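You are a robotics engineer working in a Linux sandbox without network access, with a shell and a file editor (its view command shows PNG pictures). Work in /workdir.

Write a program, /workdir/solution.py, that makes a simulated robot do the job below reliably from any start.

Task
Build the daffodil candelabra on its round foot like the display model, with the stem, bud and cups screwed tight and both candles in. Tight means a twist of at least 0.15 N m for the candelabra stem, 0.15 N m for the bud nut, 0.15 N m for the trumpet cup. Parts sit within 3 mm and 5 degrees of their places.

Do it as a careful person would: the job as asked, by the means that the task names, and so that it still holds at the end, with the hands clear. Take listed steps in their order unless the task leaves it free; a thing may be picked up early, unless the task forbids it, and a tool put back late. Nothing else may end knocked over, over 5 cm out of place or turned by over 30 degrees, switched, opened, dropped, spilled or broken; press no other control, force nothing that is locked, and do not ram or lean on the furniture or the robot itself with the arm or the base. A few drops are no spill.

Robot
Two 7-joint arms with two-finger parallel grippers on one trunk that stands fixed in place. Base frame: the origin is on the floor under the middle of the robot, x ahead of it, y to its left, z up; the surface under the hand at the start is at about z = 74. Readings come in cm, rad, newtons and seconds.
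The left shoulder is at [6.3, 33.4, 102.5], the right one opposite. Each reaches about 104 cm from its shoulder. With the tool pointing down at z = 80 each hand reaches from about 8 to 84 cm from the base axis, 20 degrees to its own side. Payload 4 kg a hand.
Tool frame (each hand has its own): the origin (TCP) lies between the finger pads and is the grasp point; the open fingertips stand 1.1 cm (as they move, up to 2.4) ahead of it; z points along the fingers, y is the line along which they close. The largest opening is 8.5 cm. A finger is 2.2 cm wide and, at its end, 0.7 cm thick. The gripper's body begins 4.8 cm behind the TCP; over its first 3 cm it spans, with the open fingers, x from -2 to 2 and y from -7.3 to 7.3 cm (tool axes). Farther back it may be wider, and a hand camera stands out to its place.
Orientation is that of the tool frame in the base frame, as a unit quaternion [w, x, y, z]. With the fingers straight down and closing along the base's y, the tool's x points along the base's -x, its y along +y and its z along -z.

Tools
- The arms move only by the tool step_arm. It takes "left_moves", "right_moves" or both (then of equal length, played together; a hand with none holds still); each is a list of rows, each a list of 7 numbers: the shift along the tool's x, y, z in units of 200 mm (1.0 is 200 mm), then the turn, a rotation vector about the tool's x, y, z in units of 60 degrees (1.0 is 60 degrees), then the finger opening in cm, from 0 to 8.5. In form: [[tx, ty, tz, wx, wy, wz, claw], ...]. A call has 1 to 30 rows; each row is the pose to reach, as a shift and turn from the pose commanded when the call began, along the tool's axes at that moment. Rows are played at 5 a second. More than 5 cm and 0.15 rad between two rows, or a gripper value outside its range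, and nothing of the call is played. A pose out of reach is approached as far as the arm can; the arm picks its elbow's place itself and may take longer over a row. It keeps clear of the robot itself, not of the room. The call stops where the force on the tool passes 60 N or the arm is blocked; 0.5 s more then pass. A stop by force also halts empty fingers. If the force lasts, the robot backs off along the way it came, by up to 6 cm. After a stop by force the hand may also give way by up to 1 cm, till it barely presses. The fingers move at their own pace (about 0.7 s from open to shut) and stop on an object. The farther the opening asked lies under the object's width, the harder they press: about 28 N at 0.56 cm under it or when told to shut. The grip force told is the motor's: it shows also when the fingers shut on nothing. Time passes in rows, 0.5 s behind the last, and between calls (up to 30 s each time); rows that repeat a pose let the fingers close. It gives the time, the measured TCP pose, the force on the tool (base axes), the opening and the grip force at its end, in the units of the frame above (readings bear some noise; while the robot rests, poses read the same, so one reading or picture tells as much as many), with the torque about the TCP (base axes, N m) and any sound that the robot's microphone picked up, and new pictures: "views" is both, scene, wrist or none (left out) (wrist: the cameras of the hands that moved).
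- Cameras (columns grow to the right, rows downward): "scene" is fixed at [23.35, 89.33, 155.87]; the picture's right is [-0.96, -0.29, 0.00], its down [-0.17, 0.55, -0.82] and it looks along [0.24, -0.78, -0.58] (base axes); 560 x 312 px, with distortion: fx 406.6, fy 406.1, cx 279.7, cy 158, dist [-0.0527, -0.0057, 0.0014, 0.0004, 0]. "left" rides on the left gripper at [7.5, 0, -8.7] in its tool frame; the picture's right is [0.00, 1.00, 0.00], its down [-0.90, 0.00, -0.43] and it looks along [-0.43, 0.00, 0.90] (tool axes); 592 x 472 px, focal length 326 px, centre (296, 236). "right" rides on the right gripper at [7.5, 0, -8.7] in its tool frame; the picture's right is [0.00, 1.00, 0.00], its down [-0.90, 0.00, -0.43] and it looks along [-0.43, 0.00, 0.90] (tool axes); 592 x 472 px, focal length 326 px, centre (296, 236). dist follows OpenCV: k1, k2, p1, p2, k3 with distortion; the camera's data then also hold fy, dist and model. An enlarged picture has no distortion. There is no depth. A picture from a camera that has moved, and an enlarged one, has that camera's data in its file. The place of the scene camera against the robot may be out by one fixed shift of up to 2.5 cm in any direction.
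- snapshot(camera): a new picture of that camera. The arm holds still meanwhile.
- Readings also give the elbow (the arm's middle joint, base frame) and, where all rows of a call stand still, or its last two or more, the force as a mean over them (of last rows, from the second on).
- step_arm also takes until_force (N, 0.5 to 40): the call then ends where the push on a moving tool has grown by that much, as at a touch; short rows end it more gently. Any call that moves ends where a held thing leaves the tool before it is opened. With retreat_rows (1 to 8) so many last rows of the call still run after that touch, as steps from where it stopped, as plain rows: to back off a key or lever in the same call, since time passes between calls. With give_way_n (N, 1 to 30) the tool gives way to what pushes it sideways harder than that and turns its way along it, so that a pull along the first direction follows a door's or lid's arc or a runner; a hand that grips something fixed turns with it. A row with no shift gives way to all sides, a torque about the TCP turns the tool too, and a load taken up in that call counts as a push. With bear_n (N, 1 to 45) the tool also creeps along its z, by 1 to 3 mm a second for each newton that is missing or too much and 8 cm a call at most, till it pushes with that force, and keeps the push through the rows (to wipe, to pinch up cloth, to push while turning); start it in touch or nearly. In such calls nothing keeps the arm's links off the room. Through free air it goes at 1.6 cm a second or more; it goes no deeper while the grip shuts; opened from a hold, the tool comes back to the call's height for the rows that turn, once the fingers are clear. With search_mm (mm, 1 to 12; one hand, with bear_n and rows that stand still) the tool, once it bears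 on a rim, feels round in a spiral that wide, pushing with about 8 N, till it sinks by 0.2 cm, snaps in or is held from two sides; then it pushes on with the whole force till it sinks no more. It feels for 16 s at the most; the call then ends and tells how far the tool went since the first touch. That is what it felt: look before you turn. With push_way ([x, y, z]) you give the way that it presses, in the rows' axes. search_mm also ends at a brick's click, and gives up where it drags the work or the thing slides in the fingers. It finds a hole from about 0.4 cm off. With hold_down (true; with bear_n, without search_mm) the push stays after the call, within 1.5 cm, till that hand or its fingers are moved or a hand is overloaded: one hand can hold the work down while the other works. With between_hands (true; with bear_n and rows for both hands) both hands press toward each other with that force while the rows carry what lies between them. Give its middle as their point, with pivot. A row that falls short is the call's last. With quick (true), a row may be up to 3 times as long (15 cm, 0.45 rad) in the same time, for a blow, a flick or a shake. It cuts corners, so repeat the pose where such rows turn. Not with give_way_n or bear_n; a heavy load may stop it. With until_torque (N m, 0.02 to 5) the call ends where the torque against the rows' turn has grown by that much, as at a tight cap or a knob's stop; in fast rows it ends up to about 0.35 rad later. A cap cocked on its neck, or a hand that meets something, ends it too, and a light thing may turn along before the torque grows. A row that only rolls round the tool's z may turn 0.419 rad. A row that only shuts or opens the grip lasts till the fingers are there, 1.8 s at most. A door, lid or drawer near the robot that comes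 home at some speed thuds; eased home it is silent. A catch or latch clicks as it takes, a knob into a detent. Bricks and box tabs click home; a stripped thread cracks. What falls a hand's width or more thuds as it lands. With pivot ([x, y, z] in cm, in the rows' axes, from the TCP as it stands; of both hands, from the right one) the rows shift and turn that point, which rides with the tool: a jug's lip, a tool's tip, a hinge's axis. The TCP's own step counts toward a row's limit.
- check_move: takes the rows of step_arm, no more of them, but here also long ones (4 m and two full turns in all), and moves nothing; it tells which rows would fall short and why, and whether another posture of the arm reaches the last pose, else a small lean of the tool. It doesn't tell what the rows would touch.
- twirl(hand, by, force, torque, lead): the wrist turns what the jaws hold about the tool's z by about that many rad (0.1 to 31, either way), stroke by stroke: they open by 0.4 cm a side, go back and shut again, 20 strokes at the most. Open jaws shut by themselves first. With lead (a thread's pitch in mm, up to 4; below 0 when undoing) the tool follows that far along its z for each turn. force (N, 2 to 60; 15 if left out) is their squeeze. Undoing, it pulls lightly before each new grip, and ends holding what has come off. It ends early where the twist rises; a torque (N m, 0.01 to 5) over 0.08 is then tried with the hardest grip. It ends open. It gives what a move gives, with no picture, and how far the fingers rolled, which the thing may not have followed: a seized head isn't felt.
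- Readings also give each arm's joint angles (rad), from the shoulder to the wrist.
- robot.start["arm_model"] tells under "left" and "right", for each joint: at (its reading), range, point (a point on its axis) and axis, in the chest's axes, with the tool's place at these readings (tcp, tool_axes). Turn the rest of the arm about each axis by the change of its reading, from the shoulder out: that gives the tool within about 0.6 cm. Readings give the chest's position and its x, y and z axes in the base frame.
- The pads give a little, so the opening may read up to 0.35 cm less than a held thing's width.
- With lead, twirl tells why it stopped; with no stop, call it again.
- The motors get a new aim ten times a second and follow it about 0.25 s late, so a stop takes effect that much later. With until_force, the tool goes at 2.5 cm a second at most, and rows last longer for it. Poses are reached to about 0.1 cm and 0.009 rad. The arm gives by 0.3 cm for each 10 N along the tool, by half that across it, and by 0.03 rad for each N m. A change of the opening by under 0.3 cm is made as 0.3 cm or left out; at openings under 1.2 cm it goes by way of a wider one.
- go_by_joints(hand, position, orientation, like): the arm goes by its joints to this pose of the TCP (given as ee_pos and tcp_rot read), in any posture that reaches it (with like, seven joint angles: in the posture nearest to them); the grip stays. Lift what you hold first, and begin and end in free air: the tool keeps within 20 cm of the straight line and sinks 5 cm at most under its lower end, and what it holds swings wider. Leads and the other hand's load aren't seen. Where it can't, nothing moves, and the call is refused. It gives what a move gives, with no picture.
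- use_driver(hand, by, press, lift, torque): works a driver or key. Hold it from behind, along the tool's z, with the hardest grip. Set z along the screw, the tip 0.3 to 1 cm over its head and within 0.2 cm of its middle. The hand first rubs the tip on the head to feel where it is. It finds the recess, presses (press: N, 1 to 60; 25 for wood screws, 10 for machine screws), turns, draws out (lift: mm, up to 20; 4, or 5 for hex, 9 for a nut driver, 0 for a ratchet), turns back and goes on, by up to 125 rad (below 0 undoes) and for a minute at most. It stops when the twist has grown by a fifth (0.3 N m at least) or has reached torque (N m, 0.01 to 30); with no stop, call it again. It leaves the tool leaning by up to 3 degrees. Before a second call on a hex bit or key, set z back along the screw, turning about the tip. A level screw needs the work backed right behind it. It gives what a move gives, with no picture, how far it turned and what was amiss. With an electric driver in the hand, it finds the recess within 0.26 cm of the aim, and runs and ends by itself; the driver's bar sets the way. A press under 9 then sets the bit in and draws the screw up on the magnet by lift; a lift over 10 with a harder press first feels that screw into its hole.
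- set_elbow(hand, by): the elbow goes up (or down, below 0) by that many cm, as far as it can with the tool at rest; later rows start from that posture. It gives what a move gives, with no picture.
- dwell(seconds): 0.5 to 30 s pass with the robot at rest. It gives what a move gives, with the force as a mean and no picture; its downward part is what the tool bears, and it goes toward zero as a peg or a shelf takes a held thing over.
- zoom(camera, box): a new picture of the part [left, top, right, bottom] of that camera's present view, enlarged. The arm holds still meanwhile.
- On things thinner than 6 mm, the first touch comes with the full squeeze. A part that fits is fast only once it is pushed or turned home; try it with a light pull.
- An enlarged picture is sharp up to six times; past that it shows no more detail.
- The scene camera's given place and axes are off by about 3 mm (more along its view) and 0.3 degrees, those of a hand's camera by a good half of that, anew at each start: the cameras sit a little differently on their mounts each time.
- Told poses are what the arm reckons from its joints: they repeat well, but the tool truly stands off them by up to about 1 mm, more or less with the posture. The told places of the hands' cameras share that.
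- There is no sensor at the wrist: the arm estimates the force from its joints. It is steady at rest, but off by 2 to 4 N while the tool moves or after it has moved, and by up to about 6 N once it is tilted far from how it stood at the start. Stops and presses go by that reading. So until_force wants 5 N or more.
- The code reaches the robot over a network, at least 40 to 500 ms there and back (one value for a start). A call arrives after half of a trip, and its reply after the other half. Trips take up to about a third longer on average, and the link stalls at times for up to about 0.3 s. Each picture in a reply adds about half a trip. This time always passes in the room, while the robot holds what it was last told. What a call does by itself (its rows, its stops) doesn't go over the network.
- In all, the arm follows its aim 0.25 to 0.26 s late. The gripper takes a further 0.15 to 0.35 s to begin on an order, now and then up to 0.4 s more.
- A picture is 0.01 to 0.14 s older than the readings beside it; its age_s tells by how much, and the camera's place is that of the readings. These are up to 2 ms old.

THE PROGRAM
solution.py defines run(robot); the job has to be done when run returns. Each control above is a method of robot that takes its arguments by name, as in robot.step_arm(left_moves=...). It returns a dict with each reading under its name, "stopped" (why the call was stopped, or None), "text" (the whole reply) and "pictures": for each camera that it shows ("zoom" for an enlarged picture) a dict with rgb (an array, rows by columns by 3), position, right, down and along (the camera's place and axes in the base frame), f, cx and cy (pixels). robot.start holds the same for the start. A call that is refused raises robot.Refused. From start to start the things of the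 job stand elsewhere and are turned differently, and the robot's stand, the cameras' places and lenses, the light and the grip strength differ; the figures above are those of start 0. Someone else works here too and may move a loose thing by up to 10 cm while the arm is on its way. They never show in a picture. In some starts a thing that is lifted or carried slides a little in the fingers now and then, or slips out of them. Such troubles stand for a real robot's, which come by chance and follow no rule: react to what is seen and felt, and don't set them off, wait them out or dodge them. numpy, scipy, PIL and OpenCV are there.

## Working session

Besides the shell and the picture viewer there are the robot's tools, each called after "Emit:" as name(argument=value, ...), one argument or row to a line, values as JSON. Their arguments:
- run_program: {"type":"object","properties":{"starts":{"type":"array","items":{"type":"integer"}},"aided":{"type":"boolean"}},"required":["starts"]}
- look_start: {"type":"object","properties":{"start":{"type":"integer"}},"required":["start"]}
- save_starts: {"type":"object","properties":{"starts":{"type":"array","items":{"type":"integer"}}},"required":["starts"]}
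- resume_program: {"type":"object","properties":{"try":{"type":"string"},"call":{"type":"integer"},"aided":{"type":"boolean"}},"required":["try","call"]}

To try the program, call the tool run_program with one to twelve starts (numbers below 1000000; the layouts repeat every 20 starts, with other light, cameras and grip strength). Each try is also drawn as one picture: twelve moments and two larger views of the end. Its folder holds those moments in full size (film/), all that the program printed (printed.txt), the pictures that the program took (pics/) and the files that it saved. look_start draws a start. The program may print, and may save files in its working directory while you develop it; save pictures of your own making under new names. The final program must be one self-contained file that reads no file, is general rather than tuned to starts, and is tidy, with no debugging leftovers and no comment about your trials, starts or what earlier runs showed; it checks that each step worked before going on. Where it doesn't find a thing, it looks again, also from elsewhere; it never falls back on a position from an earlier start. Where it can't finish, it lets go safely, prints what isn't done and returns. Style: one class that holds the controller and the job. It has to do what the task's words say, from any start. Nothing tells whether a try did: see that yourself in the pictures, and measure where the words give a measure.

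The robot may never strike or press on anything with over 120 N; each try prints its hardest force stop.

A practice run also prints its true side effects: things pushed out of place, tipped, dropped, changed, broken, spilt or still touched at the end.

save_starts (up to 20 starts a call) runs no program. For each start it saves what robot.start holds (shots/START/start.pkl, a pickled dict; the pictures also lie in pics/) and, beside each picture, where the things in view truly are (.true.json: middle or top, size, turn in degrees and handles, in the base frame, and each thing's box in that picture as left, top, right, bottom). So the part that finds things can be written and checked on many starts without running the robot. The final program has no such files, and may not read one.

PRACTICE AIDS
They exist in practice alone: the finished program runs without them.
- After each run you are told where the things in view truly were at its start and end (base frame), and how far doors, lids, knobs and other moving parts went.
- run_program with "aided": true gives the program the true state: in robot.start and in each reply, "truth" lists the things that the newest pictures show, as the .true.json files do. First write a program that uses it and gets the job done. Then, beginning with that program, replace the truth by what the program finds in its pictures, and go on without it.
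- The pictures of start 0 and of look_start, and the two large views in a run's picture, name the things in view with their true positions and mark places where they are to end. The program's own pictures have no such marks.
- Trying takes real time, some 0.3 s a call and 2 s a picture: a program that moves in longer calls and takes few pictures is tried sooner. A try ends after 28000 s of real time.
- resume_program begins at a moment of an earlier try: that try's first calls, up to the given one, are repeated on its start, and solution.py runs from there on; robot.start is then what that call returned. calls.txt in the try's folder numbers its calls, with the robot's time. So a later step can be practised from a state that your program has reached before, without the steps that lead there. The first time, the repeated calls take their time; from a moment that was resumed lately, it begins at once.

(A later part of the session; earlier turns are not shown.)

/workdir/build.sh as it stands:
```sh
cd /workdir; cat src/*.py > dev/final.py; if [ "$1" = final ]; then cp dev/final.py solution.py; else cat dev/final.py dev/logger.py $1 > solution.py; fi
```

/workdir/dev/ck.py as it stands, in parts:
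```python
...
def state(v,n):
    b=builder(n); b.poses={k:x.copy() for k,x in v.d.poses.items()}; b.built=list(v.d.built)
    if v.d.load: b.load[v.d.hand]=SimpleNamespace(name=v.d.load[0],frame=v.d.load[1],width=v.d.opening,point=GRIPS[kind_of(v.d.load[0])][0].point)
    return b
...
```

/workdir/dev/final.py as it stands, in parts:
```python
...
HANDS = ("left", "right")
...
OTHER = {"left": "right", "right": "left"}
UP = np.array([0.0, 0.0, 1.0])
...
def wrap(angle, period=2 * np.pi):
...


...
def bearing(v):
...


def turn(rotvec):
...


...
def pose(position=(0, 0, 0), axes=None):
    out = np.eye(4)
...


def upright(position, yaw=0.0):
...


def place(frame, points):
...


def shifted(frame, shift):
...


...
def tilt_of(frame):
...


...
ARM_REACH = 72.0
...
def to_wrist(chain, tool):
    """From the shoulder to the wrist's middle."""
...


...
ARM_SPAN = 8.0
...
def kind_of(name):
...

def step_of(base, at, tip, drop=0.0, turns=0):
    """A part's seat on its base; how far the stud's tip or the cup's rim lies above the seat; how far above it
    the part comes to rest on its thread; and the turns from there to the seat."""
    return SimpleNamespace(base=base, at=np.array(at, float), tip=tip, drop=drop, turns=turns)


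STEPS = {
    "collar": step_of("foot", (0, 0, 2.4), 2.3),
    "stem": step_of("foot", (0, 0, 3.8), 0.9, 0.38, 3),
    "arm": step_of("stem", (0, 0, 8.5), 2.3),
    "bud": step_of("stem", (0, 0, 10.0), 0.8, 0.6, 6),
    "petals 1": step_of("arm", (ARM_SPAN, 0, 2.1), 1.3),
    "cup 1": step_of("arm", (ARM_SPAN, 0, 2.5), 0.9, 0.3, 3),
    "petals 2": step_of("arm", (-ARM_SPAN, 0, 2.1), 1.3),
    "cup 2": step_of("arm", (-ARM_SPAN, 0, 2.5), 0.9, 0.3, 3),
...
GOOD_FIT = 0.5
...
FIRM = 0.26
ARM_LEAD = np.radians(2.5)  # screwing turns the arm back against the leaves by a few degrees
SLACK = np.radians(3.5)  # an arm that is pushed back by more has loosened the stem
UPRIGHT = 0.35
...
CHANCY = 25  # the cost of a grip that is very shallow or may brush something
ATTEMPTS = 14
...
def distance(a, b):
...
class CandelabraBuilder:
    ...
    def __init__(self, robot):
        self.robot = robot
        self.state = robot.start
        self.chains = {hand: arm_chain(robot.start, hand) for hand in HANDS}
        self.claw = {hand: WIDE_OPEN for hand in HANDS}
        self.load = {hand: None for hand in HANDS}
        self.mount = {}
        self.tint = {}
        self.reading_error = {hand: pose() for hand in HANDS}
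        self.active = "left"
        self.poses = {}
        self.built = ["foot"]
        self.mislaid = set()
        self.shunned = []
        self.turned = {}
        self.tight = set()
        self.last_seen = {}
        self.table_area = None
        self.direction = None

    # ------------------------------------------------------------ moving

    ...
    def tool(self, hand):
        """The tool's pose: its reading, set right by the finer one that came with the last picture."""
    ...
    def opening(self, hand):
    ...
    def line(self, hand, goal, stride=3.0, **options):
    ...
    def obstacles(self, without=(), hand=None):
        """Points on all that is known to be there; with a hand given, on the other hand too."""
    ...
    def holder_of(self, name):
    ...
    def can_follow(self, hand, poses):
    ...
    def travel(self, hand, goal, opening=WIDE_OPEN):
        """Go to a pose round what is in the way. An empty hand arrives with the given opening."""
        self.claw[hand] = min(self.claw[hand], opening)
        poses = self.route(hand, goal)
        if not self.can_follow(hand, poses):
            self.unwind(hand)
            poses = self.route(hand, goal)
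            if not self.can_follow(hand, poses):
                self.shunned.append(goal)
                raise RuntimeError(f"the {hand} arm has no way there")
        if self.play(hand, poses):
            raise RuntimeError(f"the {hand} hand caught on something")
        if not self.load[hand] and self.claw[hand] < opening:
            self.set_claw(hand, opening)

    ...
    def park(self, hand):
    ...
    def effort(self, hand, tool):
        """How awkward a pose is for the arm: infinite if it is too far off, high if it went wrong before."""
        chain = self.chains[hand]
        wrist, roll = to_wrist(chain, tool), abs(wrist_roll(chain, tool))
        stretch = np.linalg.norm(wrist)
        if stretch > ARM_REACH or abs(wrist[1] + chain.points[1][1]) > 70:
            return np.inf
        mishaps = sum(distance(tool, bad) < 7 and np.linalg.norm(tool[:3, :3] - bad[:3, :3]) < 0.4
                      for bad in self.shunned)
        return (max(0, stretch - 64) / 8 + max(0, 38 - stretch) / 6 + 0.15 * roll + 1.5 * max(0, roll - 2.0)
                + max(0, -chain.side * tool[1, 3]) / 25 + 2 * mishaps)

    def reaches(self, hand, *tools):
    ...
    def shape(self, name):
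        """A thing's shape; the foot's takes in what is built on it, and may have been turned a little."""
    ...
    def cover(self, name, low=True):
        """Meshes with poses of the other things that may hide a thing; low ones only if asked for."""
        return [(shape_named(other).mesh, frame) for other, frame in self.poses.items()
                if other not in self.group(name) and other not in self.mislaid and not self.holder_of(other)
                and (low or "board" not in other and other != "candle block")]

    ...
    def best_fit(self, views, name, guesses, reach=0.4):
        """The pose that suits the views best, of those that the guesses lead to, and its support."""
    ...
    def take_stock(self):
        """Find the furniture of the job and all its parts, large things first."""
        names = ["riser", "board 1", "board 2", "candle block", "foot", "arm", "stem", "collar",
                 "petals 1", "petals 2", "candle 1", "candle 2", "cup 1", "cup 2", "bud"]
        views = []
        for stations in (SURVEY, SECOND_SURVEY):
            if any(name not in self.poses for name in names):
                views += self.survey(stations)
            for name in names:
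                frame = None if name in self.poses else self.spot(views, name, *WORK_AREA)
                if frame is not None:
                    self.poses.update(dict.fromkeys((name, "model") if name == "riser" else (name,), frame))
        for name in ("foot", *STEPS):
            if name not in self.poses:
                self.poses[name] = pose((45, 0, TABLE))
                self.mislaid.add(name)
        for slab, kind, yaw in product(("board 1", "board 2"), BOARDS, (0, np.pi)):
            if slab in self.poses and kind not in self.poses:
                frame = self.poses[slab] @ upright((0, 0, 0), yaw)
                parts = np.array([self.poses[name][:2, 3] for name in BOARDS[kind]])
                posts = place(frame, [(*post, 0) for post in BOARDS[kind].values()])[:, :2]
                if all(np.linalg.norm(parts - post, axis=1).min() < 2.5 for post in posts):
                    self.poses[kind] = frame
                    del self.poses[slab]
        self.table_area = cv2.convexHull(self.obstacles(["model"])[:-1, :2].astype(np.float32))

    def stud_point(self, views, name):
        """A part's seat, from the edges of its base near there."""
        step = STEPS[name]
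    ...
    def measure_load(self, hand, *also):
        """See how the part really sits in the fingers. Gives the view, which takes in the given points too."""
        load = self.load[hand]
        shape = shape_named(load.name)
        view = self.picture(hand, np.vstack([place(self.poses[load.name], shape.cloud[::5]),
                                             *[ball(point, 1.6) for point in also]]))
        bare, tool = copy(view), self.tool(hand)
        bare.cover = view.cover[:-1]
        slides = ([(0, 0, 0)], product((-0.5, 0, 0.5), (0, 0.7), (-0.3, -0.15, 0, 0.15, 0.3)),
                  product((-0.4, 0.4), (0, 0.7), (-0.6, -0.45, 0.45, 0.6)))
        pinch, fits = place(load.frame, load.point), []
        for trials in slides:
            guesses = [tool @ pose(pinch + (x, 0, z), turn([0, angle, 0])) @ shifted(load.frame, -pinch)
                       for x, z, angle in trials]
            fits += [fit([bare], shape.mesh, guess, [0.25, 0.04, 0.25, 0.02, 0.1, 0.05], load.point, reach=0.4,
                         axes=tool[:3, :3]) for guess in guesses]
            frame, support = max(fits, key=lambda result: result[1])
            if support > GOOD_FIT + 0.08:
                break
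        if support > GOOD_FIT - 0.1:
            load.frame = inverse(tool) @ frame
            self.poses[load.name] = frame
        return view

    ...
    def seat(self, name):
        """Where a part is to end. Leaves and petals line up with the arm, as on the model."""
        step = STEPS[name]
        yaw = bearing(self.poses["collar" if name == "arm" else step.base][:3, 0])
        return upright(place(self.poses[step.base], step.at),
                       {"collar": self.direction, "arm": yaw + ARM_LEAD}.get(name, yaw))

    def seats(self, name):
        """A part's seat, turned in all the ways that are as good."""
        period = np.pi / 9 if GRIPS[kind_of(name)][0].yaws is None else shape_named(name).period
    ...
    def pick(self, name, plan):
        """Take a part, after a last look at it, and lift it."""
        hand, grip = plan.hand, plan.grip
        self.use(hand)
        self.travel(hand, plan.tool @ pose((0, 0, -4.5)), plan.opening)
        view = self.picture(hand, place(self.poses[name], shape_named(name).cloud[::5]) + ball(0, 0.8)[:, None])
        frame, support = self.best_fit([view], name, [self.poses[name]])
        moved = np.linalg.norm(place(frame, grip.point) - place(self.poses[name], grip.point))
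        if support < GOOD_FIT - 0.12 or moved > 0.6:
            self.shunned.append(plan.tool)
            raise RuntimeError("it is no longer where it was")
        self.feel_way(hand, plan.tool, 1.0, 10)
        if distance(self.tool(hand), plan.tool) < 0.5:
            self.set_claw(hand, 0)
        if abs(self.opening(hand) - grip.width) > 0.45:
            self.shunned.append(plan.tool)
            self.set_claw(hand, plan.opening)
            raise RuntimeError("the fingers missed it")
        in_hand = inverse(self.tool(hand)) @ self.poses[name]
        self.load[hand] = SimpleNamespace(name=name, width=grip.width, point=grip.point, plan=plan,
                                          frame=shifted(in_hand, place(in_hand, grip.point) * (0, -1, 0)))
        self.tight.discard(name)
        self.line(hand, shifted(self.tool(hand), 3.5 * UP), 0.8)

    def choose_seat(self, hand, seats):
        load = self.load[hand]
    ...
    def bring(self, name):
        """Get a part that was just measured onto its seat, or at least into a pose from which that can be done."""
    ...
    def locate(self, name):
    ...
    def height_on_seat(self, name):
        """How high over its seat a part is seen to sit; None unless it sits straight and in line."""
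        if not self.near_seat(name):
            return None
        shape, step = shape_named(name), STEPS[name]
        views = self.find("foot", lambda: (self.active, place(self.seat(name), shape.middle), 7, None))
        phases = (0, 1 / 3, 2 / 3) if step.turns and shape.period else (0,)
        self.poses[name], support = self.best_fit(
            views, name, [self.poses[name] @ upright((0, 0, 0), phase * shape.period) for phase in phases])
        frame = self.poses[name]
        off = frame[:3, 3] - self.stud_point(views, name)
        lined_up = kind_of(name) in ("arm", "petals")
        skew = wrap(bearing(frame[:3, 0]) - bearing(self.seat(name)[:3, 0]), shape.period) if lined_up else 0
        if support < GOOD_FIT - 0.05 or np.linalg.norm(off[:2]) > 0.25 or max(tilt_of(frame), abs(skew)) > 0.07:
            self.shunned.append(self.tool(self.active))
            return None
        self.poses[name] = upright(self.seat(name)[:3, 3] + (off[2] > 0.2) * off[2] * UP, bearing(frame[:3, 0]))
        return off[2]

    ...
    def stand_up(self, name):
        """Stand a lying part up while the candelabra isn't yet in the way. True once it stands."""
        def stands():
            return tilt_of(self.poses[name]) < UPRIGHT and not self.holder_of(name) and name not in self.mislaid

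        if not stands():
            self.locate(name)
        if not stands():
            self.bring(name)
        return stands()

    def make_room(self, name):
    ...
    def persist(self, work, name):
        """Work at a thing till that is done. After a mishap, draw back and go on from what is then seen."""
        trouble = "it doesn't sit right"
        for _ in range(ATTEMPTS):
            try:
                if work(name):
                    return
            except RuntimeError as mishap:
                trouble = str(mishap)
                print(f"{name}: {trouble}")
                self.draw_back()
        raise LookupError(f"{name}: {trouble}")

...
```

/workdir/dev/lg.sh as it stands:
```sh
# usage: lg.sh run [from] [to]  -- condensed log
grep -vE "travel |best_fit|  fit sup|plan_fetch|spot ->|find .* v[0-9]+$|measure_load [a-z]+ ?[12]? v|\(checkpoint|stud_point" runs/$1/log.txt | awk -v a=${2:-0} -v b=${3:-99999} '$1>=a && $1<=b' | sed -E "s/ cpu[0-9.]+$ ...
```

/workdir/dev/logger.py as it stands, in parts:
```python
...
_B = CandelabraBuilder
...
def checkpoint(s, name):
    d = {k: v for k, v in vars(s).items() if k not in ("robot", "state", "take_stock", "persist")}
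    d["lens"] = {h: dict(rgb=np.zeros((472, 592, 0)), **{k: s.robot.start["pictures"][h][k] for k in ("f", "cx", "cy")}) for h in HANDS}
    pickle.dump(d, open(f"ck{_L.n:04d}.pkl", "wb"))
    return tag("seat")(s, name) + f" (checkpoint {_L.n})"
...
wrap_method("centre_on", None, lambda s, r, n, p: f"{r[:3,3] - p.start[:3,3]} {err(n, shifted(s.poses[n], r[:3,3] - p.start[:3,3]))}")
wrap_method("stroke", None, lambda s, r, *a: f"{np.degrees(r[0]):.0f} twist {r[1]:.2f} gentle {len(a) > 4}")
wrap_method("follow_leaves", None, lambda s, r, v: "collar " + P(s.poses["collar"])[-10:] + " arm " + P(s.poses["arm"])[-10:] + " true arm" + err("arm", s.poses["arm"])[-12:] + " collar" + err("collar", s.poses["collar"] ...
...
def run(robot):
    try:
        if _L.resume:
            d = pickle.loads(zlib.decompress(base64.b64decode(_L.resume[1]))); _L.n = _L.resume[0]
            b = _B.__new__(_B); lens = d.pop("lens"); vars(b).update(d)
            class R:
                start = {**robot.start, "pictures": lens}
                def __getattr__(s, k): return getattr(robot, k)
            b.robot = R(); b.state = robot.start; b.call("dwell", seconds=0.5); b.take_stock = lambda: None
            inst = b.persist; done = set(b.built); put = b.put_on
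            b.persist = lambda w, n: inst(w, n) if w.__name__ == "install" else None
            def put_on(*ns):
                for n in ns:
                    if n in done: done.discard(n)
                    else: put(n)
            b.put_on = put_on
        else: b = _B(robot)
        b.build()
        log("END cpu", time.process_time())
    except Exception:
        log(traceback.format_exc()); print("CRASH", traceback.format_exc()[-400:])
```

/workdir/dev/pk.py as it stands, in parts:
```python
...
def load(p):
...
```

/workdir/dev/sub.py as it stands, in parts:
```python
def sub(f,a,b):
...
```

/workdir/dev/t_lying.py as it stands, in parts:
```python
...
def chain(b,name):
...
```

```bash
cd /workdir && n=$(grep -n "RAISED" runs/018_start16/log.txt | head -1 | cut -d: -f1); sed -n "$((n-32)),$((n+22))p" runs/018_start16/log.txt | grep -v "best_fit\|fit sup" | cut -c1-250; grep -n "make_room" -A12 runs/018_start18/log.txt | grep -v "best_fit\|fit sup\|travel" | cut -c1-200 | head -20; grep -h "match -> foot" runs/018_start18/log.txt | cut -c1-120 | head -12
```

```text
  47.9 #21   unwind left [ 49.8   43.91 113.04] y-163 l0 q[-0.15  0.33  0.15  1.18 -0.05  1.63 -0.01]
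  50.8 #22    go_by_joints left None
  50.8 #22   unwind -> q[-0.63  0.41 -0.64  1.16  0.23  1.65 -0.25] cpu0.0
  50.8 #22   travel right [ 46.04 -31.65  84.96] y-130 l0 from q[ 3.04 -0.53  2.06  1.14  0.47  1.71  0.72]
  54.1 #25   travel right [ 55.97 -40.05  84.96] y-130 l0 from q[ 2.59 -0.6   2.38  1.97  0.57  0.81  0.33]
  55.8 #28   match -> bud [ 50.99 -35.7   76.65] y139 t85.0 ERR[0.05 0.08 0.13] true [52.3, -34.2, 76.7] y-131.0 t85 cpu1.3
  55.8 #28  plan_fetch -> bud right [ 53.18 -34.11  78.39] y-123 l36 for_seat False sure True w2.6 cpu4.2
  55.8 #28  pick bud v12
  55.8 #28   travel right [ 55.73 -33.31  82.01] y-123 l36 from q[ 2.52 -0.79  2.41  1.6   0.59  1.    0.56]
  67.0 #32   step right {'until_force': 10} [ 53.21 -34.05  78.38] y-123 l36 F [-0.8, -1.2, -0.6] tz -0.12 w 3.67   
  69.9 #34  pick -> w 2.61 grip 29.6 cpu0.2
  69.9 #34  set_down bud v13
  69.9 #34   travel right [ 57.49 -35.56  78.86] y-108 l55 from q[ 2.93 -1.17  2.51  0.99  0.6   1.78  0.64]
  73.7 #36   measure_load bud v13
  73.7 #37   measure_load -> [ 58.02 -33.93  75.92] y135 t0.4 inhand [0.24 0.   1.83] ERR[0.03 0.05 0.12] true [58.0, -34.0, 77.9] y-131.0 t0 cpu0.1
  78.2 #40   step right {'until_force': 6} [ 57.48 -35.58  77.  ] y-108 l55 F [-0.7, 0.0, -2.2] tz 0.05 w 2.61 stopped in row 10 (right hand): the force on the tool changed by as much as was asked; the commanded pose now lies on the row's line, as fa
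  79.7 #41   step right {'until_force': 6} [ 57.51 -35.6   77.01] y-108 l55 F [-0.3, 0.3, -1.6] tz 0.13 w 2.61 stopped in row 3 (right hand): the force on the tool changed by as much as was asked; the commanded pose now lies on the row's line, as far
  79.7 #41   release [ 58.   -34.02  74.17] y136 t0.5 off [-0.   -0.02  0.17]
  82.2 #43 persist =========== stand_up cup 1
  82.2 #43 persist =========== stand_up cup 2
  82.2 #43 persist =========== make_room foot
  82.2 #43  find foot v14
  82.2 #43   travel right [ 60.77 -10.57  83.8 ] y-148 l0 from q[ 1.88 -1.47  1.92  1.58  0.41  0.9   1.53]
  88.9 #47   travel right [53.89  0.46 83.8 ] y-148 l0 from q[ 3.05 -1.09  2.09  1.24  0.93  1.31 -0.37]
  88.9 #48   check_move right hand would fall short: row 2, 3, 4 (row 2: joint 1 at its end (1 is at the shoulder); short by 0.7 cm and 0.0 rad; another posture of the arm reaches the last pose)
  88.9 #48   unwind right [ 60.92 -10.57  83.71] y-148 l0 q[ 3.05 -1.09  2.09  1.24  0.93  1.31 -0.37]
  94.9 #53   unwind -> q[ 3.06 -1.03  1.68  0.92  1.07  1.81 -0.33] cpu0.0
  94.9 #54   check_move right hand would fall short: row 2, 3, 4, 5, 6 (row 2: joint 1 at its end (1 is at the shoulder); short by 2.0 cm and 0.017 rad; another posture of the arm reaches the last pose)
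  94.9 #54   travel RAISED RuntimeError('the right arm has no way there')
  94.9 #54  find RAISED RuntimeError('the right arm has no way there')
  94.9 #54  draw_back 
  96.8 #56  find foot v15
  96.8 #56   travel right [ 60.59 -12.39  83.8 ] y-129 l0 from q[ 3.06 -1.    1.69  0.9   1.04  1.82 -0.32]
  98.6 #59   travel right [50.51 -4.17 83.8 ] y-129 l0 from q[ 2.94 -1.25  1.75  1.29  1.22  1.5  -0.16]
 100.5 #62   match -> foot [59.05 -3.91 74.19] y-0 t0.1 ERR[0.05 0.09 0.24] true [59.0, -4.0, 76.3] y60.0 t0 cpu0.6
 100.5 #62  plan_direction -> 135.0 cpu19.6
 100.5 #62 persist =========== install collar
 100.5 #62  height_on_seat collar v17 (checkpoint 62)
 100.5 #62  height_on_seat -> None [37.5  22.26 73.98] y30 t1.5 ERR[ 0.05  0.06 -0.02] true [37.5, 22.2, 76.1] y-150.0 t0 cpu0.0
 100.5 #62  find collar v17
 100.5 #62   plan_fetch -> collar left [37.57 22.26 76.58] y-150 l1 for_seat True sure True w3.0 cpu0.4
 100.5 #62   travel right [ 50. -44. 113.] y163 l0 from q[ 3.06 -1.19  1.75  1.52  1.18  1.42 -0.5 ]
 124.6 #64   unwind right [ 50.22 -44.   113.06] y163 l0 q[ 2.17 -0.73  1.53  1.2   0.78  1.87 -0.66]
 132.4 #65    go_by_joints right None
 132.4 #65   unwind -> q[-0.63  0.4  -0.64  1.16  0.24  1.64 -0.25] cpu0.0
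 132.4 #65   travel left [34.63 28.14 83.17] y-150 l17 from q[-0.63  0.41 -0.63  1.16  0.23  1.65 -0.25]
 135.1 #68   travel left [41.22 16.93 83.17] y-150 l17 from q[-0.41  0.58 -0.57  2.07  0.17  0.82 -0.78]
52: 105.0 #44 persist =========== make_room foot
53- 105.0 #44  find foot v14
58- 112.3 #51   match -> foot None  cpu0.8
62- 118.4 #57   spot -> foot [40.91  9.77 74.02] y0 t0.0 cpu0.4
 112.3 #51   match -> foot None  cpu0.8
 124.0 #63   match -> foot [40.94  9.79 74.07] y3 t0.1 ERR[0.04 0.09 0.12] true [40.9, 9.7, 76.3] y168.0 t0 cpu0.6
 177.7 #81    match -> foot [40.96  9.76 74.07] y1 t0.0 ERR[0.06 0.06 0.12] true [40.9, 9.7, 76.3] y168.0 t0 cpu0.6
 199.7 #98    match -> foot [40.95  9.78 74.04] y2 t0.0 ERR[0.05 0.08 0.09] true [40.9, 9.7, 76.3] y168.0 t0 cpu0.4
 224.2 #116    match -> foot [40.98  9.77 74.05] y0 t0.4 ERR[0.09 0.07 0.1 ] true [40.9, 9.7, 76.3] y168.0 t0 cpu1.2
 245.6 #133    match -> foot [40.98  9.77 74.05] y0 t0.3 ERR[0.09 0.07 0.1 ] true [40.9, 9.7, 76.3] y168.0 t0 cpu1.2
 443.9 #253    match -> foot [40.92  9.72 74.15] y-1 t0.3 ERR[0.02 0.03 0.2 ] true [40.9, 9.7, 76.3] y168.0 t0 cpu1.2
 478.4 #274    match -> foot [40.96  9.75 74.03] y-0 t0.0 ERR[0.06 0.05 0.08] true [40.9, 9.7, 76.3] y168.0 t0 cpu1.5
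 501.4 #291    match -> foot [40.95  9.74 74.03] y-0 t0.0 ERR[0.04 0.04 0.08] true [40.9, 9.7, 76.3] y168.0 t0 cpu1.8
 527.4 #311    match -> foot [40.92  9.77 73.95] y0 t0.1 ERR[ 0.01  0.07 -0.  ] true [40.9, 9.7, 76.3] y168.0 t0 cpu3.2
 552.5 #331    match -> foot [40.93  9.74 73.97] y0 t0.1 ERR[0.02 0.04 0.02] true [40.9, 9.7, 76.3] y168.0 t0 cpu3.0
 756.8 #431    match -> foot [40.87  9.58 74.04] y-2 t0.2 ERR[0.06 0.09 0.09] true [40.8, 9.5, 76.3] y167.0 t0 cpu2.7
```

```bash
cd /workdir && grep -h "hold_foot left\|hold_foot right" runs/018_*/log.txt runs/014_*/log.txt | awk '{for(i=1;i<=NF;i++) if($i ~ /^l[0-9]+$/){print $i; break}}' | sort | uniq -c; for f in runs/018_*/log.txt runs/014_*/log.txt; do echo -n "$(dirname $f | cut -d/ -f2):$(grep -c 'left the tool' $f) "; done
```

```text
      6 l44
      4 l50
     35 l56
     54 l62
018_start10:3 018_start12:2 018_start13:0 018_start15:3 018_start16:6 018_start17:13 018_start18:2 018_start19:5 018_start5:0 018_start7:3 018_start8:6 018_start9:22 014_start0:9 014_start1:4 014_start10:1 014_start11:5 014_start14:2 014_start17:5 014_start2:2 014_start3:4 014_start4:3 014_start5:7 014_start6:6 014_start9:5 
```

```bash
cd /workdir && cat dev/yaws.py; for r in runs/018_* runs/014_*; do echo -n "$(basename $r) grip $(grep -m1 -o 'grip [0-9.]*' $r/log.txt) : "; grep "follow_leaves" $r/log.txt | sed -E 's/.*true arm.* y(-?[0-9.]+) t[0-9]+ collar.*y(-?[0-9.]+) t.*/\1 \2/' | awk '{d=$1-$2; while(d>90)d-=180; while(d<-90)d+=180; printf "%d ", d}'; echo -n " | stem twists: "; awk '/screw stem/{f=1} /screw ->/{f=0} f&&/gentle True/{printf "%s ", $7}' $r/log.txt; echo; done; cat dev/fake.py
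```

```text
import sys,glob,pickle,numpy as np
N={'foot':'candelabra foot','collar':'leaf collar','stem':'candelabra stem','arm':'candelabra arm','bud':'bud nut'}
w=lambda x:(x+180)%360-180
last=None
for f in sorted(glob.glob(sys.argv[1]+'/v*.pkl')):
    d=pickle.load(open(f,'rb'))
    if not d['truth']: continue
    y={k:next((t['yaw'] for t in d['truth'] if t['name']==n),np.nan) for k,n in N.items()}
    if np.isnan(list(y.values())).any() or 'arm' not in d['built']: continue
    row=(y['foot'],w(y['collar']-y['foot']),w(y['stem']-y['foot']),w(y['arm']-y['stem']),w(y['bud']-y['stem']),w(y['arm']-y['collar']))
    if last is None or np.abs(np.subtract(row,last)).max()>1: print(f.split('/')[-1][:-4].ljust(22),d['t'],'foot %4.0f collar/foot %4.0f stem/foot %4.0f arm/stem %4.0f bud/stem %4.0f skew %4.0f'%row); last=row
018_start10 grip grip 34.0 : 3 3 0 0 0 0 0 -1 -1 -1 -1 -1 -1 -1 -1 -1 -1 -1  | stem twists: 0.12 0.11 0.18 0.24 0.11 0.23 0.15 0.10 0.25 
018_start12 grip grip 28.0 : 2 2 -1 -1 -1 -1 -1 -3 -3 -3 -3 -3 -4 -4 -4 -4 -4 -4  | stem twists: 0.16 0.21 0.25 0.21 0.20 0.24 0.17 0.16 
018_start13 grip grip 35.3 :  | stem twists: 0.24 0.23 0.34 
018_start15 grip grip 39.4 : 2 2 2 2 2 2 2 1 1 1 1 1 1 1 1 1 1 1  | stem twists: 0.20 0.29 0.31 
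018_start16 grip grip 29.6 : 3 3 2 2 2 2 2 2 2 2 2 2 1 1 1 1 1 1  | stem twists: -0.01 -0.02 0.08 -0.04 0.21 0.15 0.09 0.22 0.21 
018_start17 grip grip 23.9 : 2 1 -2 -2 -2 -2 -3 -6 -6 -6 -6 -5 -7 -7 -7 -7 -7 -7  | stem twists: 0.21 0.19 0.19 0.22 0.18 0.20 0.22 0.15 
018_start18 grip grip 34.5 : 3 3 2 2 2 2 2 2 2 2 2 2 0 0 0 0 0 0  | stem twists: 0.10 0.26 0.21 0.14 0.25 0.19 0.19 0.21 
018_start19 grip grip 31.4 : 3 3 2 2 2 2 1 -1 -1 -1 -1 -1 -3 -3 -3 -3 -3 -3  | stem twists: 0.20 0.13 0.21 0.12 0.18 0.13 0.29 0.13 -0.01 0.20 0.27 
018_start5 grip grip 30.5 :  | stem twists: 
018_start7 grip grip 32.6 : 3 3 2 2 2 2 2 1 1 1 1 1 2 2 2 2 2 2  | stem twists: 0.20 0.16 0.21 0.06 0.24 0.15 0.15 0.18 0.19 
018_start8 grip grip 40.4 : 7 7 1 1 1 1 1 1 1 1 1 1 -1 -1 -1 -1 -1 -1  | stem twists: 0.13 0.25 0.46 
018_start9 grip grip 22.3 : 4 4 -8 -8 -8 -8 -8 -7 -7 -7 -7 -6 -5 -5 -5 -5 -5 -5  | stem twists: 0.15 -0.06 -0.06 0.09 0.18 0.12 0.08 0.14 0.11 0.09 -0.01 0.07 0.14 0.15 
014_start0 grip grip 28.2 : 2 2 1 1 1 1 1 1 1 1 1 1 1 0 0 0 0 0 0 0  | stem twists: -0.08 0.32 
014_start1 grip grip 33.7 : 2 2 2 2 2 2 2 0 0 0 0 0 0 0 0 0 0 0 0 0  | stem twists: 0.25 0.19 0.23 0.17 0.21 0.24 0.24 0.24 0.23 0.28 0.14 0.18 0.23 0.25 0.27 0.27 
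014_start10 grip grip 34.0 : 2 2 -1 -1 -1 -1 -1 -1 -1 -1  | stem twists: 0.07 0.05 0.19 0.07 0.16 0.26 0.17 0.18 0.03 0.21 0.04 0.21 0.23 0.26 0.30 
014_start11 grip grip 36.5 : 2 2 0 0 0 0 0 1 1 1 1 1 2 2 2 2 2 2 2  | stem twists: 0.06 0.22 0.20 0.30 
014_start14 grip grip 43.6 : 2 2 0 0 0 0 0 -1 -1 -1 -1 -1 -2 -3 -3 -3 -3 -3 -3 -3  | stem twists: 0.04 0.26 0.25 0.19 0.31 
014_start17 grip grip 23.5 : 1 2 0 -2  | stem twists: 0.22 0.08 0.16 0.18 0.19 0.23 0.20 0.17 0.16 0.19 0.17 0.15 0.19 0.16 0.20 0.20 0.20 0.22 0.14 
014_start2 grip grip 42.0 : 2 2 -4 -4 -4 -4 -4 -5 -5 -5 -5 -5 -5 -6 -6 -6 -6 -6 -6 -6 -6  | stem twists: 0.06 0.26 0.35 
014_start3 grip grip 39.0 : 2 2 1 1 1 1 1 0 0 0 0 0 -1 -1 0 0 0 0 0  | stem twists: 0.10 0.19 0.23 0.17 0.23 0.22 0.20 0.28 
014_start4 grip grip 36.5 : 2 2 0 0 0 0 0 2 2 2 2 1 1 1 1 1 1 1 1  | stem twists: -0.01 0.03 0.21 0.08 0.20 0.16 0.05 0.19 0.19 0.20 0.08 0.25 0.25 0.13 0.16 0.22 
014_start5 grip grip 29.8 : 2 2 2 2 2 2 1 2 2 2 2 2 1 1 1 1 0 0 1 1 1  | stem twists: 0.26 0.24 0.12 0.13 0.28 
014_start6 grip grip 34.4 : 3 3 -1 -1 -1 -1 -1 0 0 0 0 1 0 0 0 0 0 0 0  | stem twists: 0.00 0.04 0.19 0.16 0.23 0.24 0.19 0.18 0.18 0.30 
014_start9 grip grip 21.5 : 3 3 -13 -13 -13 -13 -13 -12 -12 -12 -12 -12 -14 -14 -14 -14 -14 -14 -14  | stem twists: -0.02 -0.03 0.04 0.18 -0.13 0.11 0.01 0.14 
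"""kinematic stand-in for dry runs: vision always confirms the expected poses"""
import sys,json,pickle,time,os,glob
exec(''.join(open(f).read() for f in sorted(glob.glob('/workdir/src/*.py'))))
real_fit=fit
def fit(views,mesh,frame,*a,**k): return frame,.8
exec(open('/workdir/dev/logger.py').read()); _L.save=False
B=CandelabraBuilder
def match(s,v,n): return s.poses[n]
B.match=match
class Fake:
    class Refused(Exception): pass
    def __init__(s,n):
        s.start=pickle.load(open(f'/workdir/shots/{n}/start.pkl','rb')); s.s=dict(s.start); s.pics=0; s.gap=9; s.bad=0
    def ret(s,stopped=None):
        s.s['stopped']=stopped; s.s['text']='every row is in reach'; return dict(s.s)
    def put(s,h,t):
        x,y,z,w=Rotation.from_matrix(t[:3,:3]).as_quat(); s.s[h+'_ee_pos']=list(t[:3,3].round(3)); s.s[h+'_tcp_rot']=[w,x,y,z]
        q=elbow_up_joints(s.b.chains[h],t); s.s[h+'_joint angles']=list(q.round(2)) if q is not None else [0]*6+[SIDE[h]*wrist_roll(s.b.chains[h],t)]
        if q is None: s.bad+=1; log('NO IK',h,T(t))
    def step_arm(s,left_moves=None,right_moves=None,**k):
        st=None
        for h,rows in(('left',left_moves),('right',right_moves)):
            if not rows: continue
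            assert len(rows)<=30
            last=np.eye(4); t0=s.b.tool(h)
            for r in rows:
                M=pose(np.array(r[:3])*20,turn(np.array(r[3:6])*np.pi/3)); D=inverse(last)@M; last=M; w=rotvec_of(D[:3,:3])
                assert np.linalg.norm(D[:3,3])<=5 and (np.linalg.norm(w)<=.15 or (np.linalg.norm(w[:2])<1e-6 and abs(w[2])<.419)),(D[:3,3],w)
            t=t0@M
            if 'bear_n' in k: t=shifted(t,-.7*UP); s.s[h+'_force']=[0,0,25]
            s.put(h,t); s.s[h+'_gripper_width']=r[6]
            if r[6]==0:
                c=[(np.linalg.norm(place(F,g.point)-t[:3,3]),g.width) for n,F in s.b.poses.items() for g in GRIPS.get(kind_of(n),[]) if kind_of(n)!="bud" or (abs(t[:3,1]@F[:3,2])>.7)==(g.slope>1)]
                s.s[h+'_gripper_width']=s.b.load[h].width if s.b.load[h] else min(c)[1]
            s.s[h+'_torque']=[0,0,.3*(r[6]==0)]
            s.s['t']=round(s.s['t']+len(rows)/5+.7,1)
        return s.ret(st)
    def go_by_joints(s,hand,position,orientation,like):
        w,x,y,z=orientation; s.put(hand,pose(position,Rotation.from_quat([x,y,z,w]).as_matrix())); return s.ret()
    def set_elbow(s,**k): return s.ret()
    def pic(s,camera):
        p=dict(s.start['pictures'][camera]); s.pics+=1
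        c=s.b.tool(camera)@CAMERA; p.update(position=c[:3,3],right=c[:3,0],down=c[:3,1],along=c[:3,2],rgb=p['rgb'][:8,:8])
        return dict(pictures={camera:p,'zoom':p},text='')
    def snapshot(s,camera): return s.pic(camera)
    def zoom(s,camera,box): return s.pic(camera)
    def check_move(s,**k): return {'text':'every row is in reach'}
    def dwell(s,**k): return s.ret()
HOME_JOINTS=(-.25,.33,0,1.2,0,1.6,0)
_route=B.route
def route(s,h,g):
    ps=_route(s,h,g); bx,pt=s.bulk(h,s.claw[h]),s.obstacles(hand=h); gs=[clearance(p,bx,pt) for p in ps]
    if min(gs)<min(gs[-1],clearance(s.tool(h),bx,pt),1.5)-.25: log('TIGHT ROUTE',np.round([g for g in gs if g<2.4],1))
    bad=[p for p in ps if elbow_up_joints(s.chains[h],p) is None]
    if len(bad)>8: log('ROUTE NOIK',len(bad),T(bad[0]))
    return ps
B.route=route
def dry(n,edit=None):
    D=f'/tmp/fk{n}'; os.makedirs(D,exist_ok=True); os.chdir(D); os.system('rm -f *'); _L.f=None; _L.n=0; _L.depth=0
    f=Fake(n); b=B(f); f.b=b; t=time.time(); b.tint={h:(0,0) for h in HANDS}
    def ts():
        b.poses,b.table_area,b.mislaid=pickle.load(open(f'/workdir/dev/stock{n}.pkl','rb'))
        for k in('petals 1','petals 2'):
            F=b.poses[k]
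            if F[2,3]<76.3 and 'petal board' in b.poses: b.poses[k]=upright(min([place(b.poses['petal board'],(*p,2.6)) for p in BOARDS['petal board'].values()],key=lambda p:np.linalg.norm(p-F[:3,3])),bearing(F[:3,0]))
        if tilt_of(b.poses['cup 1'])>2.5: b.poses['cup 1']=pose(np.r_[b.middle('cup 1')[:2],74])
        if edit: edit(b)
    b.take_stock=ts
    b.build(); print(n,'sim',f.s['t'],'cpu',round(time.time()-t),'calls',_L.n,'pics',f.pics,'noik',f.bad,'dir',b.direction and round(np.degrees(b.direction)),flush=True)
    os.system("grep -E 'TIGHT|NOIK|NO IK|RAISED' log.txt | cut -c1-170 | head -4")
    return b
if __name__=='__main__':
    for n in map(int,sys.argv[1:]): dry(n)
```

```bash
cd /workdir && rm -rf src_bak_018 && cp -r src src_bak_018 && cat dev/sub.py && python - <<'EOF'
exec(open('/workdir/dev/sub.py').read())
# wrist keeps off the other shoulder; goals with no way there are barred
sub('c','''        if stretch > ARM_REACH or abs(wrist[1] + chain.points[1][1]) > 70:
            return np.inf
        mishaps = sum(distance(tool, bad) < 7 and np.linalg.norm(tool[:3, :3] - bad[:3, :3]) < 0.4
                      for bad in self.shunned)
        return (max(0, stretch - 64) / 8 + max(0, 38 - stretch) / 6 + 0.15 * roll + 1.5 * max(0, roll - 2.0)
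                + max(0, -chain.side * tool[1, 3]) / 25 + 2 * mishaps)
''','''        from_other = np.linalg.norm(to_wrist(self.chains[OTHER[hand]], tool)[:2])
        if stretch > ARM_REACH or from_other < 17 or abs(wrist[1] + chain.points[1][1]) > 70:
            return np.inf
        mishaps = sum(distance(tool, bad) < 7 and np.linalg.norm(tool[:3, :3] - bad[:3, :3]) < 0.4
                      for bad in self.shunned)
        dead_ends = sum(np.linalg.norm(wrist - bad) < 10 for bad in self.dead_ends[hand])
        return (max(0, stretch - 64) / 8 + max(0, 38 - stretch) / 6 + max(0, 25 - from_other) / 4
                + 0.15 * roll + 1.5 * max(0, roll - 2.0) + max(0, -chain.side * tool[1, 3]) / 25
                + 2 * mishaps + CHANCY / 2 * dead_ends)
''')
sub('c','''        self.shunned = []
''','''        self.shunned = []
        self.dead_ends = {hand: [] for hand in HANDS}
''')
sub('c','''            if not self.can_follow(hand, poses):
                self.shunned.append(goal)
''','''            if not self.can_follow(hand, poses):
                self.dead_ends[hand].append(to_wrist(self.chains[hand], goal))
''')
sub('j','''        trouble = "it doesn't sit right"
        for _ in range(ATTEMPTS):
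''','''        trouble = "it doesn't sit right"
        self.dead_ends = {hand: [] for hand in HANDS}
        for _ in range(ATTEMPTS):
''')
sub('j','''        """Stand a lying part up while the candelabra isn't yet in the way. True once it stands."""
        def stands():
            return tilt_of(self.poses[name]) < UPRIGHT and not self.holder_of(name) and name not in self.mislaid

        if not stands():
            self.locate(name)
        if not stands():
            self.bring(name)
        return stands()
''','''        """Stand a lying part up while the candelabra isn't yet in the way. True once it is seen to stand."""
        self.locate(name)
        if tilt_of(self.poses[name]) < UPRIGHT and not self.holder_of(name):
            return True
        self.bring(name)
        return False
''')
sub('j','''        self.table_area = cv2.convexHull(self.obstacles(["model"])[:-1, :2].astype(np.float32))
''','''        self.table_area = cv2.convexHull(self.obstacles(["model"])[:-1, :2].astype(np.float32))
        for hand in HANDS:
            self.park(hand)
''')
sub('c','''(low or "board" not in other and other != "candle block")]''','''(low or "board" not in other and other not in ("candle block", "foot"))]''')
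sub('j','''        slides = ([(0, 0, 0)], product((-0.5, 0, 0.5), (0, 0.7), (-0.3, -0.15, 0, 0.15, 0.3)),
                  product((-0.4, 0.4), (0, 0.7), (-0.6, -0.45, 0.45, 0.6)))
        pinch, fits = place(load.frame, load.point), []
        for trials in slides:
            guesses = [tool @ pose(pinch + (x, 0, z), turn([0, angle, 0])) @ shifted(load.frame, -pinch)
                       for x, z, angle in trials]
''','''        spins = (-0.45, -0.3, -0.15, 0.15, 0.3, 0.45) if shape.period > 1 else ()
        slides = ([(0, 0, 0, 0)], product((-0.5, 0, 0.5), (0, 0.7), (-0.3, -0.15, 0, 0.15, 0.3), (0,)),
                  product((0,), (0,), (-0.15, 0, 0.15), spins),
                  product((-0.4, 0.4), (0, 0.7), (-0.6, -0.45, 0.45, 0.6), (0,)))
        pinch, fits = place(load.frame, load.point), []
        for trials in slides:
            guesses = [tool @ pose(pinch + (x, 0, z), turn([0, angle, spin])) @ shifted(load.frame, -pinch)
                       for x, z, angle, spin in trials]
''')
sub('j','''        phases = (0, 1 / 3, 2 / 3) if step.turns and shape.period else (0,)
        self.poses[name], support = self.best_fit(
            views, name, [self.poses[name] @ upright((0, 0, 0), phase * shape.period) for phase in phases])
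        frame = self.poses[name]
        off = frame[:3, 3] - self.stud_point(views, name)
        lined_up = kind_of(name) in ("arm", "petals")
        skew = wrap(bearing(frame[:3, 0]) - bearing(self.seat(name)[:3, 0]), shape.period) if lined_up else 0
        if support < GOOD_FIT - 0.05 or np.linalg.norm(off[:2]) > 0.25 or max(tilt_of(frame), abs(skew)) > 0.07:
''','''        yaws = np.arange(-shape.period / 2, shape.period / 2, 0.15)
        frame, support = self.best_fit(views, name, [self.poses[name] @ upright((0, 0, 0), yaw) for yaw in (0, *yaws)])
        self.poses[name], off = frame, frame[:3, 3] - self.stud_point(views, name)
        askew = step.play and abs(wrap(bearing(frame[:3, 0]) - bearing(self.seat(name)[:3, 0]), shape.period)) > step.play
        if support < GOOD_FIT - 0.05 or np.linalg.norm(off[:2]) > 0.25 or tilt_of(frame) > 0.07 or askew:
''')
sub('p','''def step_of(base, at, tip, drop=0.0, turns=0):
    """A part's seat on its base; how far the stud's tip or the cup's rim lies above the seat; how far above it
    the part comes to rest on its thread; and the turns from there to the seat."""
    return SimpleNamespace(base=base, at=np.array(at, float), tip=tip, drop=drop, turns=turns)
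''','''def step_of(base, at, tip, drop=0.0, turns=0, play=None):
    """A part's seat on its base; how far the stud's tip or the cup's rim lies above the seat; how far above it
    the part comes to rest on its thread; the turns from there to the seat; and how far it may be out of line."""
    return SimpleNamespace(base=base, at=np.array(at, float), tip=tip, drop=drop, turns=turns, play=play)
''')
sub('p','step_of("foot", (0, 0, 2.4), 2.3)','step_of("foot", (0, 0, 2.4), 2.3, play=0.17)')
sub('p','step_of("stem", (0, 0, 8.5), 2.3)','step_of("stem", (0, 0, 8.5), 2.3, play=0.045)')
sub('p','step_of("arm", (ARM_SPAN, 0, 2.1), 1.3)','step_of("arm", (ARM_SPAN, 0, 2.1), 1.3, play=0.07)')
sub('p','step_of("arm", (-ARM_SPAN, 0, 2.1), 1.3)','step_of("arm", (-ARM_SPAN, 0, 2.1), 1.3, play=0.07)')
sub('c','''ARM_LEAD = np.radians(2.5)  # screwing turns the arm back against the leaves by a few degrees
''','')
sub('c','''        self.direction = None
''','''        self.direction = None
        self.squeeze = 28.0
''')
sub('j','''        """Where a part is to end. Leaves and petals line up with the arm, as on the model."""
        step = STEPS[name]
        yaw = bearing(self.poses["collar" if name == "arm" else step.base][:3, 0])
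        return upright(place(self.poses[step.base], step.at),
                       {"collar": self.direction, "arm": yaw + ARM_LEAD}.get(name, yaw))
''','''        """Where a part is to end. Leaves and petals line up with the arm, as on the model.

        The arm gets a lead: the later twists turn it on with the stem, and more so after weak fingers."""
        step, lead = STEPS[name], np.radians(np.interp(self.squeeze, (22, 30), (8, 3.5)))
        yaw = bearing(self.poses["collar" if name == "arm" else step.base][:3, 0])
        return upright(place(self.poses[step.base], step.at),
                       {"collar": self.direction, "arm": yaw + lead}.get(name, yaw))
''')
sub('j','''        self.tight.discard(name)
        self.line(hand, shifted(self.tool(hand), 3.5 * UP), 0.8)
''','''        self.tight.discard(name)
        self.squeeze = self.state[hand + "_grasp_force"]
        self.line(hand, shifted(self.tool(hand), 3.5 * UP), 0.8)
''')
EOF
grep -h "pick -> " runs/018_start17/log.txt runs/018_start9/log.txt runs/018_start15/log.txt | awk '{printf "%s/%s ", $6,$8}'; echo; cat dev/mkresume.py
```

```text
def sub(f,a,b):
    f='/workdir/src/'+{'g':'10_geometry.py','p':'20_parts.py','v':'30_vision.py','c':'50_control.py','j':'60_job.py'}[f] if len(f)==1 else f
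    s=open(f).read(); assert s.count(a)==1,(f,a,s.count(a)); open(f,'w').write(s.replace(a,b))
2.59/23.9 2.92/23.6 2.23/23.5 2.48/24.1 2.59/24.1 5.4/23.5 3.31/23.5 5.36/23.7 3.31/24.5 2.03/24.3 2.03/23.6 2.6/22.3 3.0/22.3 2.24/21.5 2.49/22.2 2.6/22.2 5.4/21.7 3.33/21.1 5.4/22.1 3.28/21.7 2.04/21.8 2.07/21.7 2.59/39.4 3.01/39.6 2.24/39.5 2.48/40.8 2.59/39.7 5.35/39.6 3.36/39.7 5.35/39.5 3.36/39.2 2.03/40.1 2.03/39.7 
import sys,zlib,base64
r,n=sys.argv[1],int(sys.argv[2])
open('/workdir/dev/res.py','w').write(f"_L.resume=({n},{base64.b64encode(zlib.compress(open(f'/workdir/runs/{r}/ck{n:04d}.pkl','rb').read()))!r})\n")
```

```bash
cd /workdir && python - <<'EOF'
exec(open('/workdir/dev/sub.py').read())
sub('/workdir/dev/logger.py','''vars(b).update(d)
''','''vars(b).update(dead_ends={h: [] for h in HANDS}, squeeze=22); vars(b).update(d)
''')
sub('/workdir/dev/logger.py','''gentle {len(a) > 4}")''','''gentle {len(a) > 4} holder {s.tool(OTHER[a[0]])[:3,3]} F{s.state[OTHER[a[0]] + '_force']} w{s.opening(OTHER[a[0]])}")''')
EOF
grep "checkpoint" runs/018_start9/log.txt | head -12 | cut -c1-100; W=200 bash dev/lg.sh 018_start9 205 260 | cut -c1-200
```

```text
 117.2 #56  height_on_seat collar v16 (checkpoint 56)
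 174.2 #82  height_on_seat collar v23 (checkpoint 82)
 179.0 #89  height_on_seat stem v25 (checkpoint 89)
 218.1 #119  height_on_seat stem v32 (checkpoint 119)
 402.3 #234  height_on_seat stem v36 (checkpoint 234)
 556.9 #331  height_on_seat stem v44 (checkpoint 331)
 563.7 #338  height_on_seat arm v46 (checkpoint 338)
 612.2 #369  height_on_seat arm v53 (checkpoint 369)
 617.5 #376  height_on_seat bud v55 (checkpoint 376)
 661.9 #408  height_on_seat bud v64 (checkpoint 408)
 964.7 #599  height_on_seat bud v70 (checkpoint 599)
 970.2 #608  height_on_seat petals 1 v74 (checkpoint 608)
 205.1 #109 match -> foot [33.36 -1.78 74. ] y-0 t0.5 ERR[0.08 0.02 0.05] true [33.3, -1.8, 76.3] y102.0 t0
 208.4 #112 measure_load -> [33.45 -1.72 81.96] y-40 t0.5 inhand [-0.05 -0. 1.05] ERR[ 0.01 -0.04 -0.04] true [33.4, -1.7, 87.4] y-109.0 t1
 210.3 #114 measure_load -> [33.37 -1.73 79.1 ] y-40 t0.2 inhand [-0.04 0. 1.03] ERR[ 0.07 -0.05 0. ] true [33.3, -1.7, 84.5] y-110.0 t0
 215.2 #117 step left {'until_force': 6} [33.57 -1.95 87.43] y132 l12 F [-0.2, 3.3, -1.4] tz 0.01 w 2.24 stopped in row 9 (left hand): the force on the tool changed by as much as was asked; the comman
 215.2 #117 release [33.41 -1.8 78.23] y-40 t0.2 off [ 0.06 -0.01 0.03]
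 224.5 #126 match -> foot [33.36 -1.79 73.98] y0 t0.5 ERR[0.08 0.02 0.03] true [33.3, -1.8, 76.3] y102.0 t0
 224.5 #126 height_on_seat -> 0.41982815569157594 [33.36 -1.79 78.2 ] y-38 t0.0 ERR[ 0.06 0.01 -0. ] true [33.3, -1.8, 83.6] y-110.0 t0
 224.5 #126 screw stem v34
 236.9 #131 step right {'until_force': 10} [33.39 -1.77 87.41] y-81 l0 F [-0.1, 0.0, -0.7] tz 0.12 w 3.95 
 236.9 #131 hold_foot left [35.67 2.2 76.96] y60 l56 | right [33.36 -1.79 87.4 ] y-81 l0 sweep 70
 247.4 #135 step left {'bear_n': 25, 'hold_down': True} [35.75 2.12 77.03] y60 l56 F [-1.0, 2.4, 23.3] tz 0.36 w 5.29 
 247.4 #135 hold_foot -> [ 0.08 -0.08 0.08]
 251.1 #139 centre_on -> [0.04 0.03 0.02] ERR[0.1 0.04 0.01] true [33.3, -1.8, 83.6] y-110.0 t0
 259.4 #145 stroke -> 70 twist -0.05 gentle False
```

```bash
cd /workdir && python dev/mkresume.py 018_start9 119 && cat >> dev/res.py <<'EOF'
_inst = _B.install
def _install(s, name):
    if name == "petals 1": raise LookupError("enough")
    return _inst(s, name)
_install.__name__ = "install"
_B.install = _install
EOF
bash build.sh dev/res.py
```

```text
(no output)
```

Emit:
resume_program(
  try="018_start9",
  call=119,
  aided=true,
)

```text
start 9: the program ran to its end; ended at 219 s after 1 calls; force stops 0; side effects: none; picture: runs/019_start9/film.png
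truly, at the start (base frame, cm): candelabra foot middle [33.3, -1.8, 76.3], turned 102.0 degrees; leaf collar middle [48.4, -2.5, 76.1], turned 36.0 degrees; candelabra arm middle [44.2, 26.1, 78.6], turned -70.0 degrees; petal ring middle [31.8, -17.7, 77.0], turned -86.0 degrees; lilac candle middle [51.5, -19.3, 79.8], turned -71.0 degrees; petal ring middle [32.4, -27.2, 77.0], turned -86.0 degrees; lilac candle middle [53.6, -25.6, 79.8], turned -71.0 degrees; candelabra stem middle [32.7, 29.9, 80.8], turned -70.0 degrees; bud nut middle [58.1, -10.4, 75.2], turned 166.0 degrees; trumpet cup middle [40.7, -17.1, 77.3], turned -86.0 degrees; trumpet cup middle [60.3, -20.0, 75.9], turned 91.0 degrees; finished display model middle [69.6, 10.7, 92.1], turned -67.0 degrees; display riser middle [69.6, 10.7, 76.5], turned -67.0 degrees; parts board middle [40.0, 24.6, 76.4], turned -70.0 degrees; candle block middle [52.5, -22.5, 75.3], turned -71.0 degrees; parts board middle [36.7, -24.4, 75.5], turned -86.0 degrees
truly, at the end (base frame, cm): candelabra foot middle [33.3, -1.8, 76.3], turned 102.0 degrees; leaf collar middle [33.4, -1.8, 78.5], turned -30.0 degrees; candelabra arm middle [44.2, 26.1, 78.6], turned -70.0 degrees; petal ring middle [31.8, -17.7, 77.0], turned -86.0 degrees; lilac candle middle [51.5, -19.3, 79.8], turned -71.0 degrees; petal ring middle [32.4, -27.2, 77.0], turned -86.0 degrees; lilac candle middle [53.6, -25.6, 79.8], turned -71.0 degrees; candelabra stem middle [33.3, -1.8, 83.6], turned -110.0 degrees; bud nut middle [58.0, -8.0, 76.1], turned -153.0 degrees; trumpet cup middle [40.7, -17.1, 77.3], turned -86.0 degrees; trumpet cup middle [60.3, -20.0, 75.9], turned 91.0 degrees; parts board middle [36.7, -24.4, 75.5],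 turned -86.0 degrees; candle block middle [52.5, -22.5, 75.3], turned -71.0 degrees; parts board middle [40.0, 24.6, 76.4], turned -70.0 degrees; finished display model middle [69.6, 10.7, 92.1], turned -67.0 degrees; display riser middle [69.6, 10.7, 76.5], turned -67.0 degrees
CRASH  STEPS[name].turns > 0, self.height_on_seat(name)
                                             ~~~~~~~~~~~~~~~~~~~^^^^^^
  File "solution.py", line 1797, in new
    m = before(s, *a, **k)
  File "solution.py", line 1844, in checkpoint
    pickle.dump(d, open(f"ck{_L.n:04d}.pkl", "wb"))
    ~~~~~~~~~~~^^^^^^^^^^^^^^^^^^^^^^^^^^^^^^^^^^^^
AttributeError: Can't get local object 'run.<locals>.put_on'
```

```bash
cd /workdir && sed -i 's/if k not in ("robot", "state", "take_stock", "persist")}/if k not in ("robot", "state", "take_stock", "persist", "put_on")}/' dev/logger.py && bash build.sh dev/res.py
```

```text
(no output)
```

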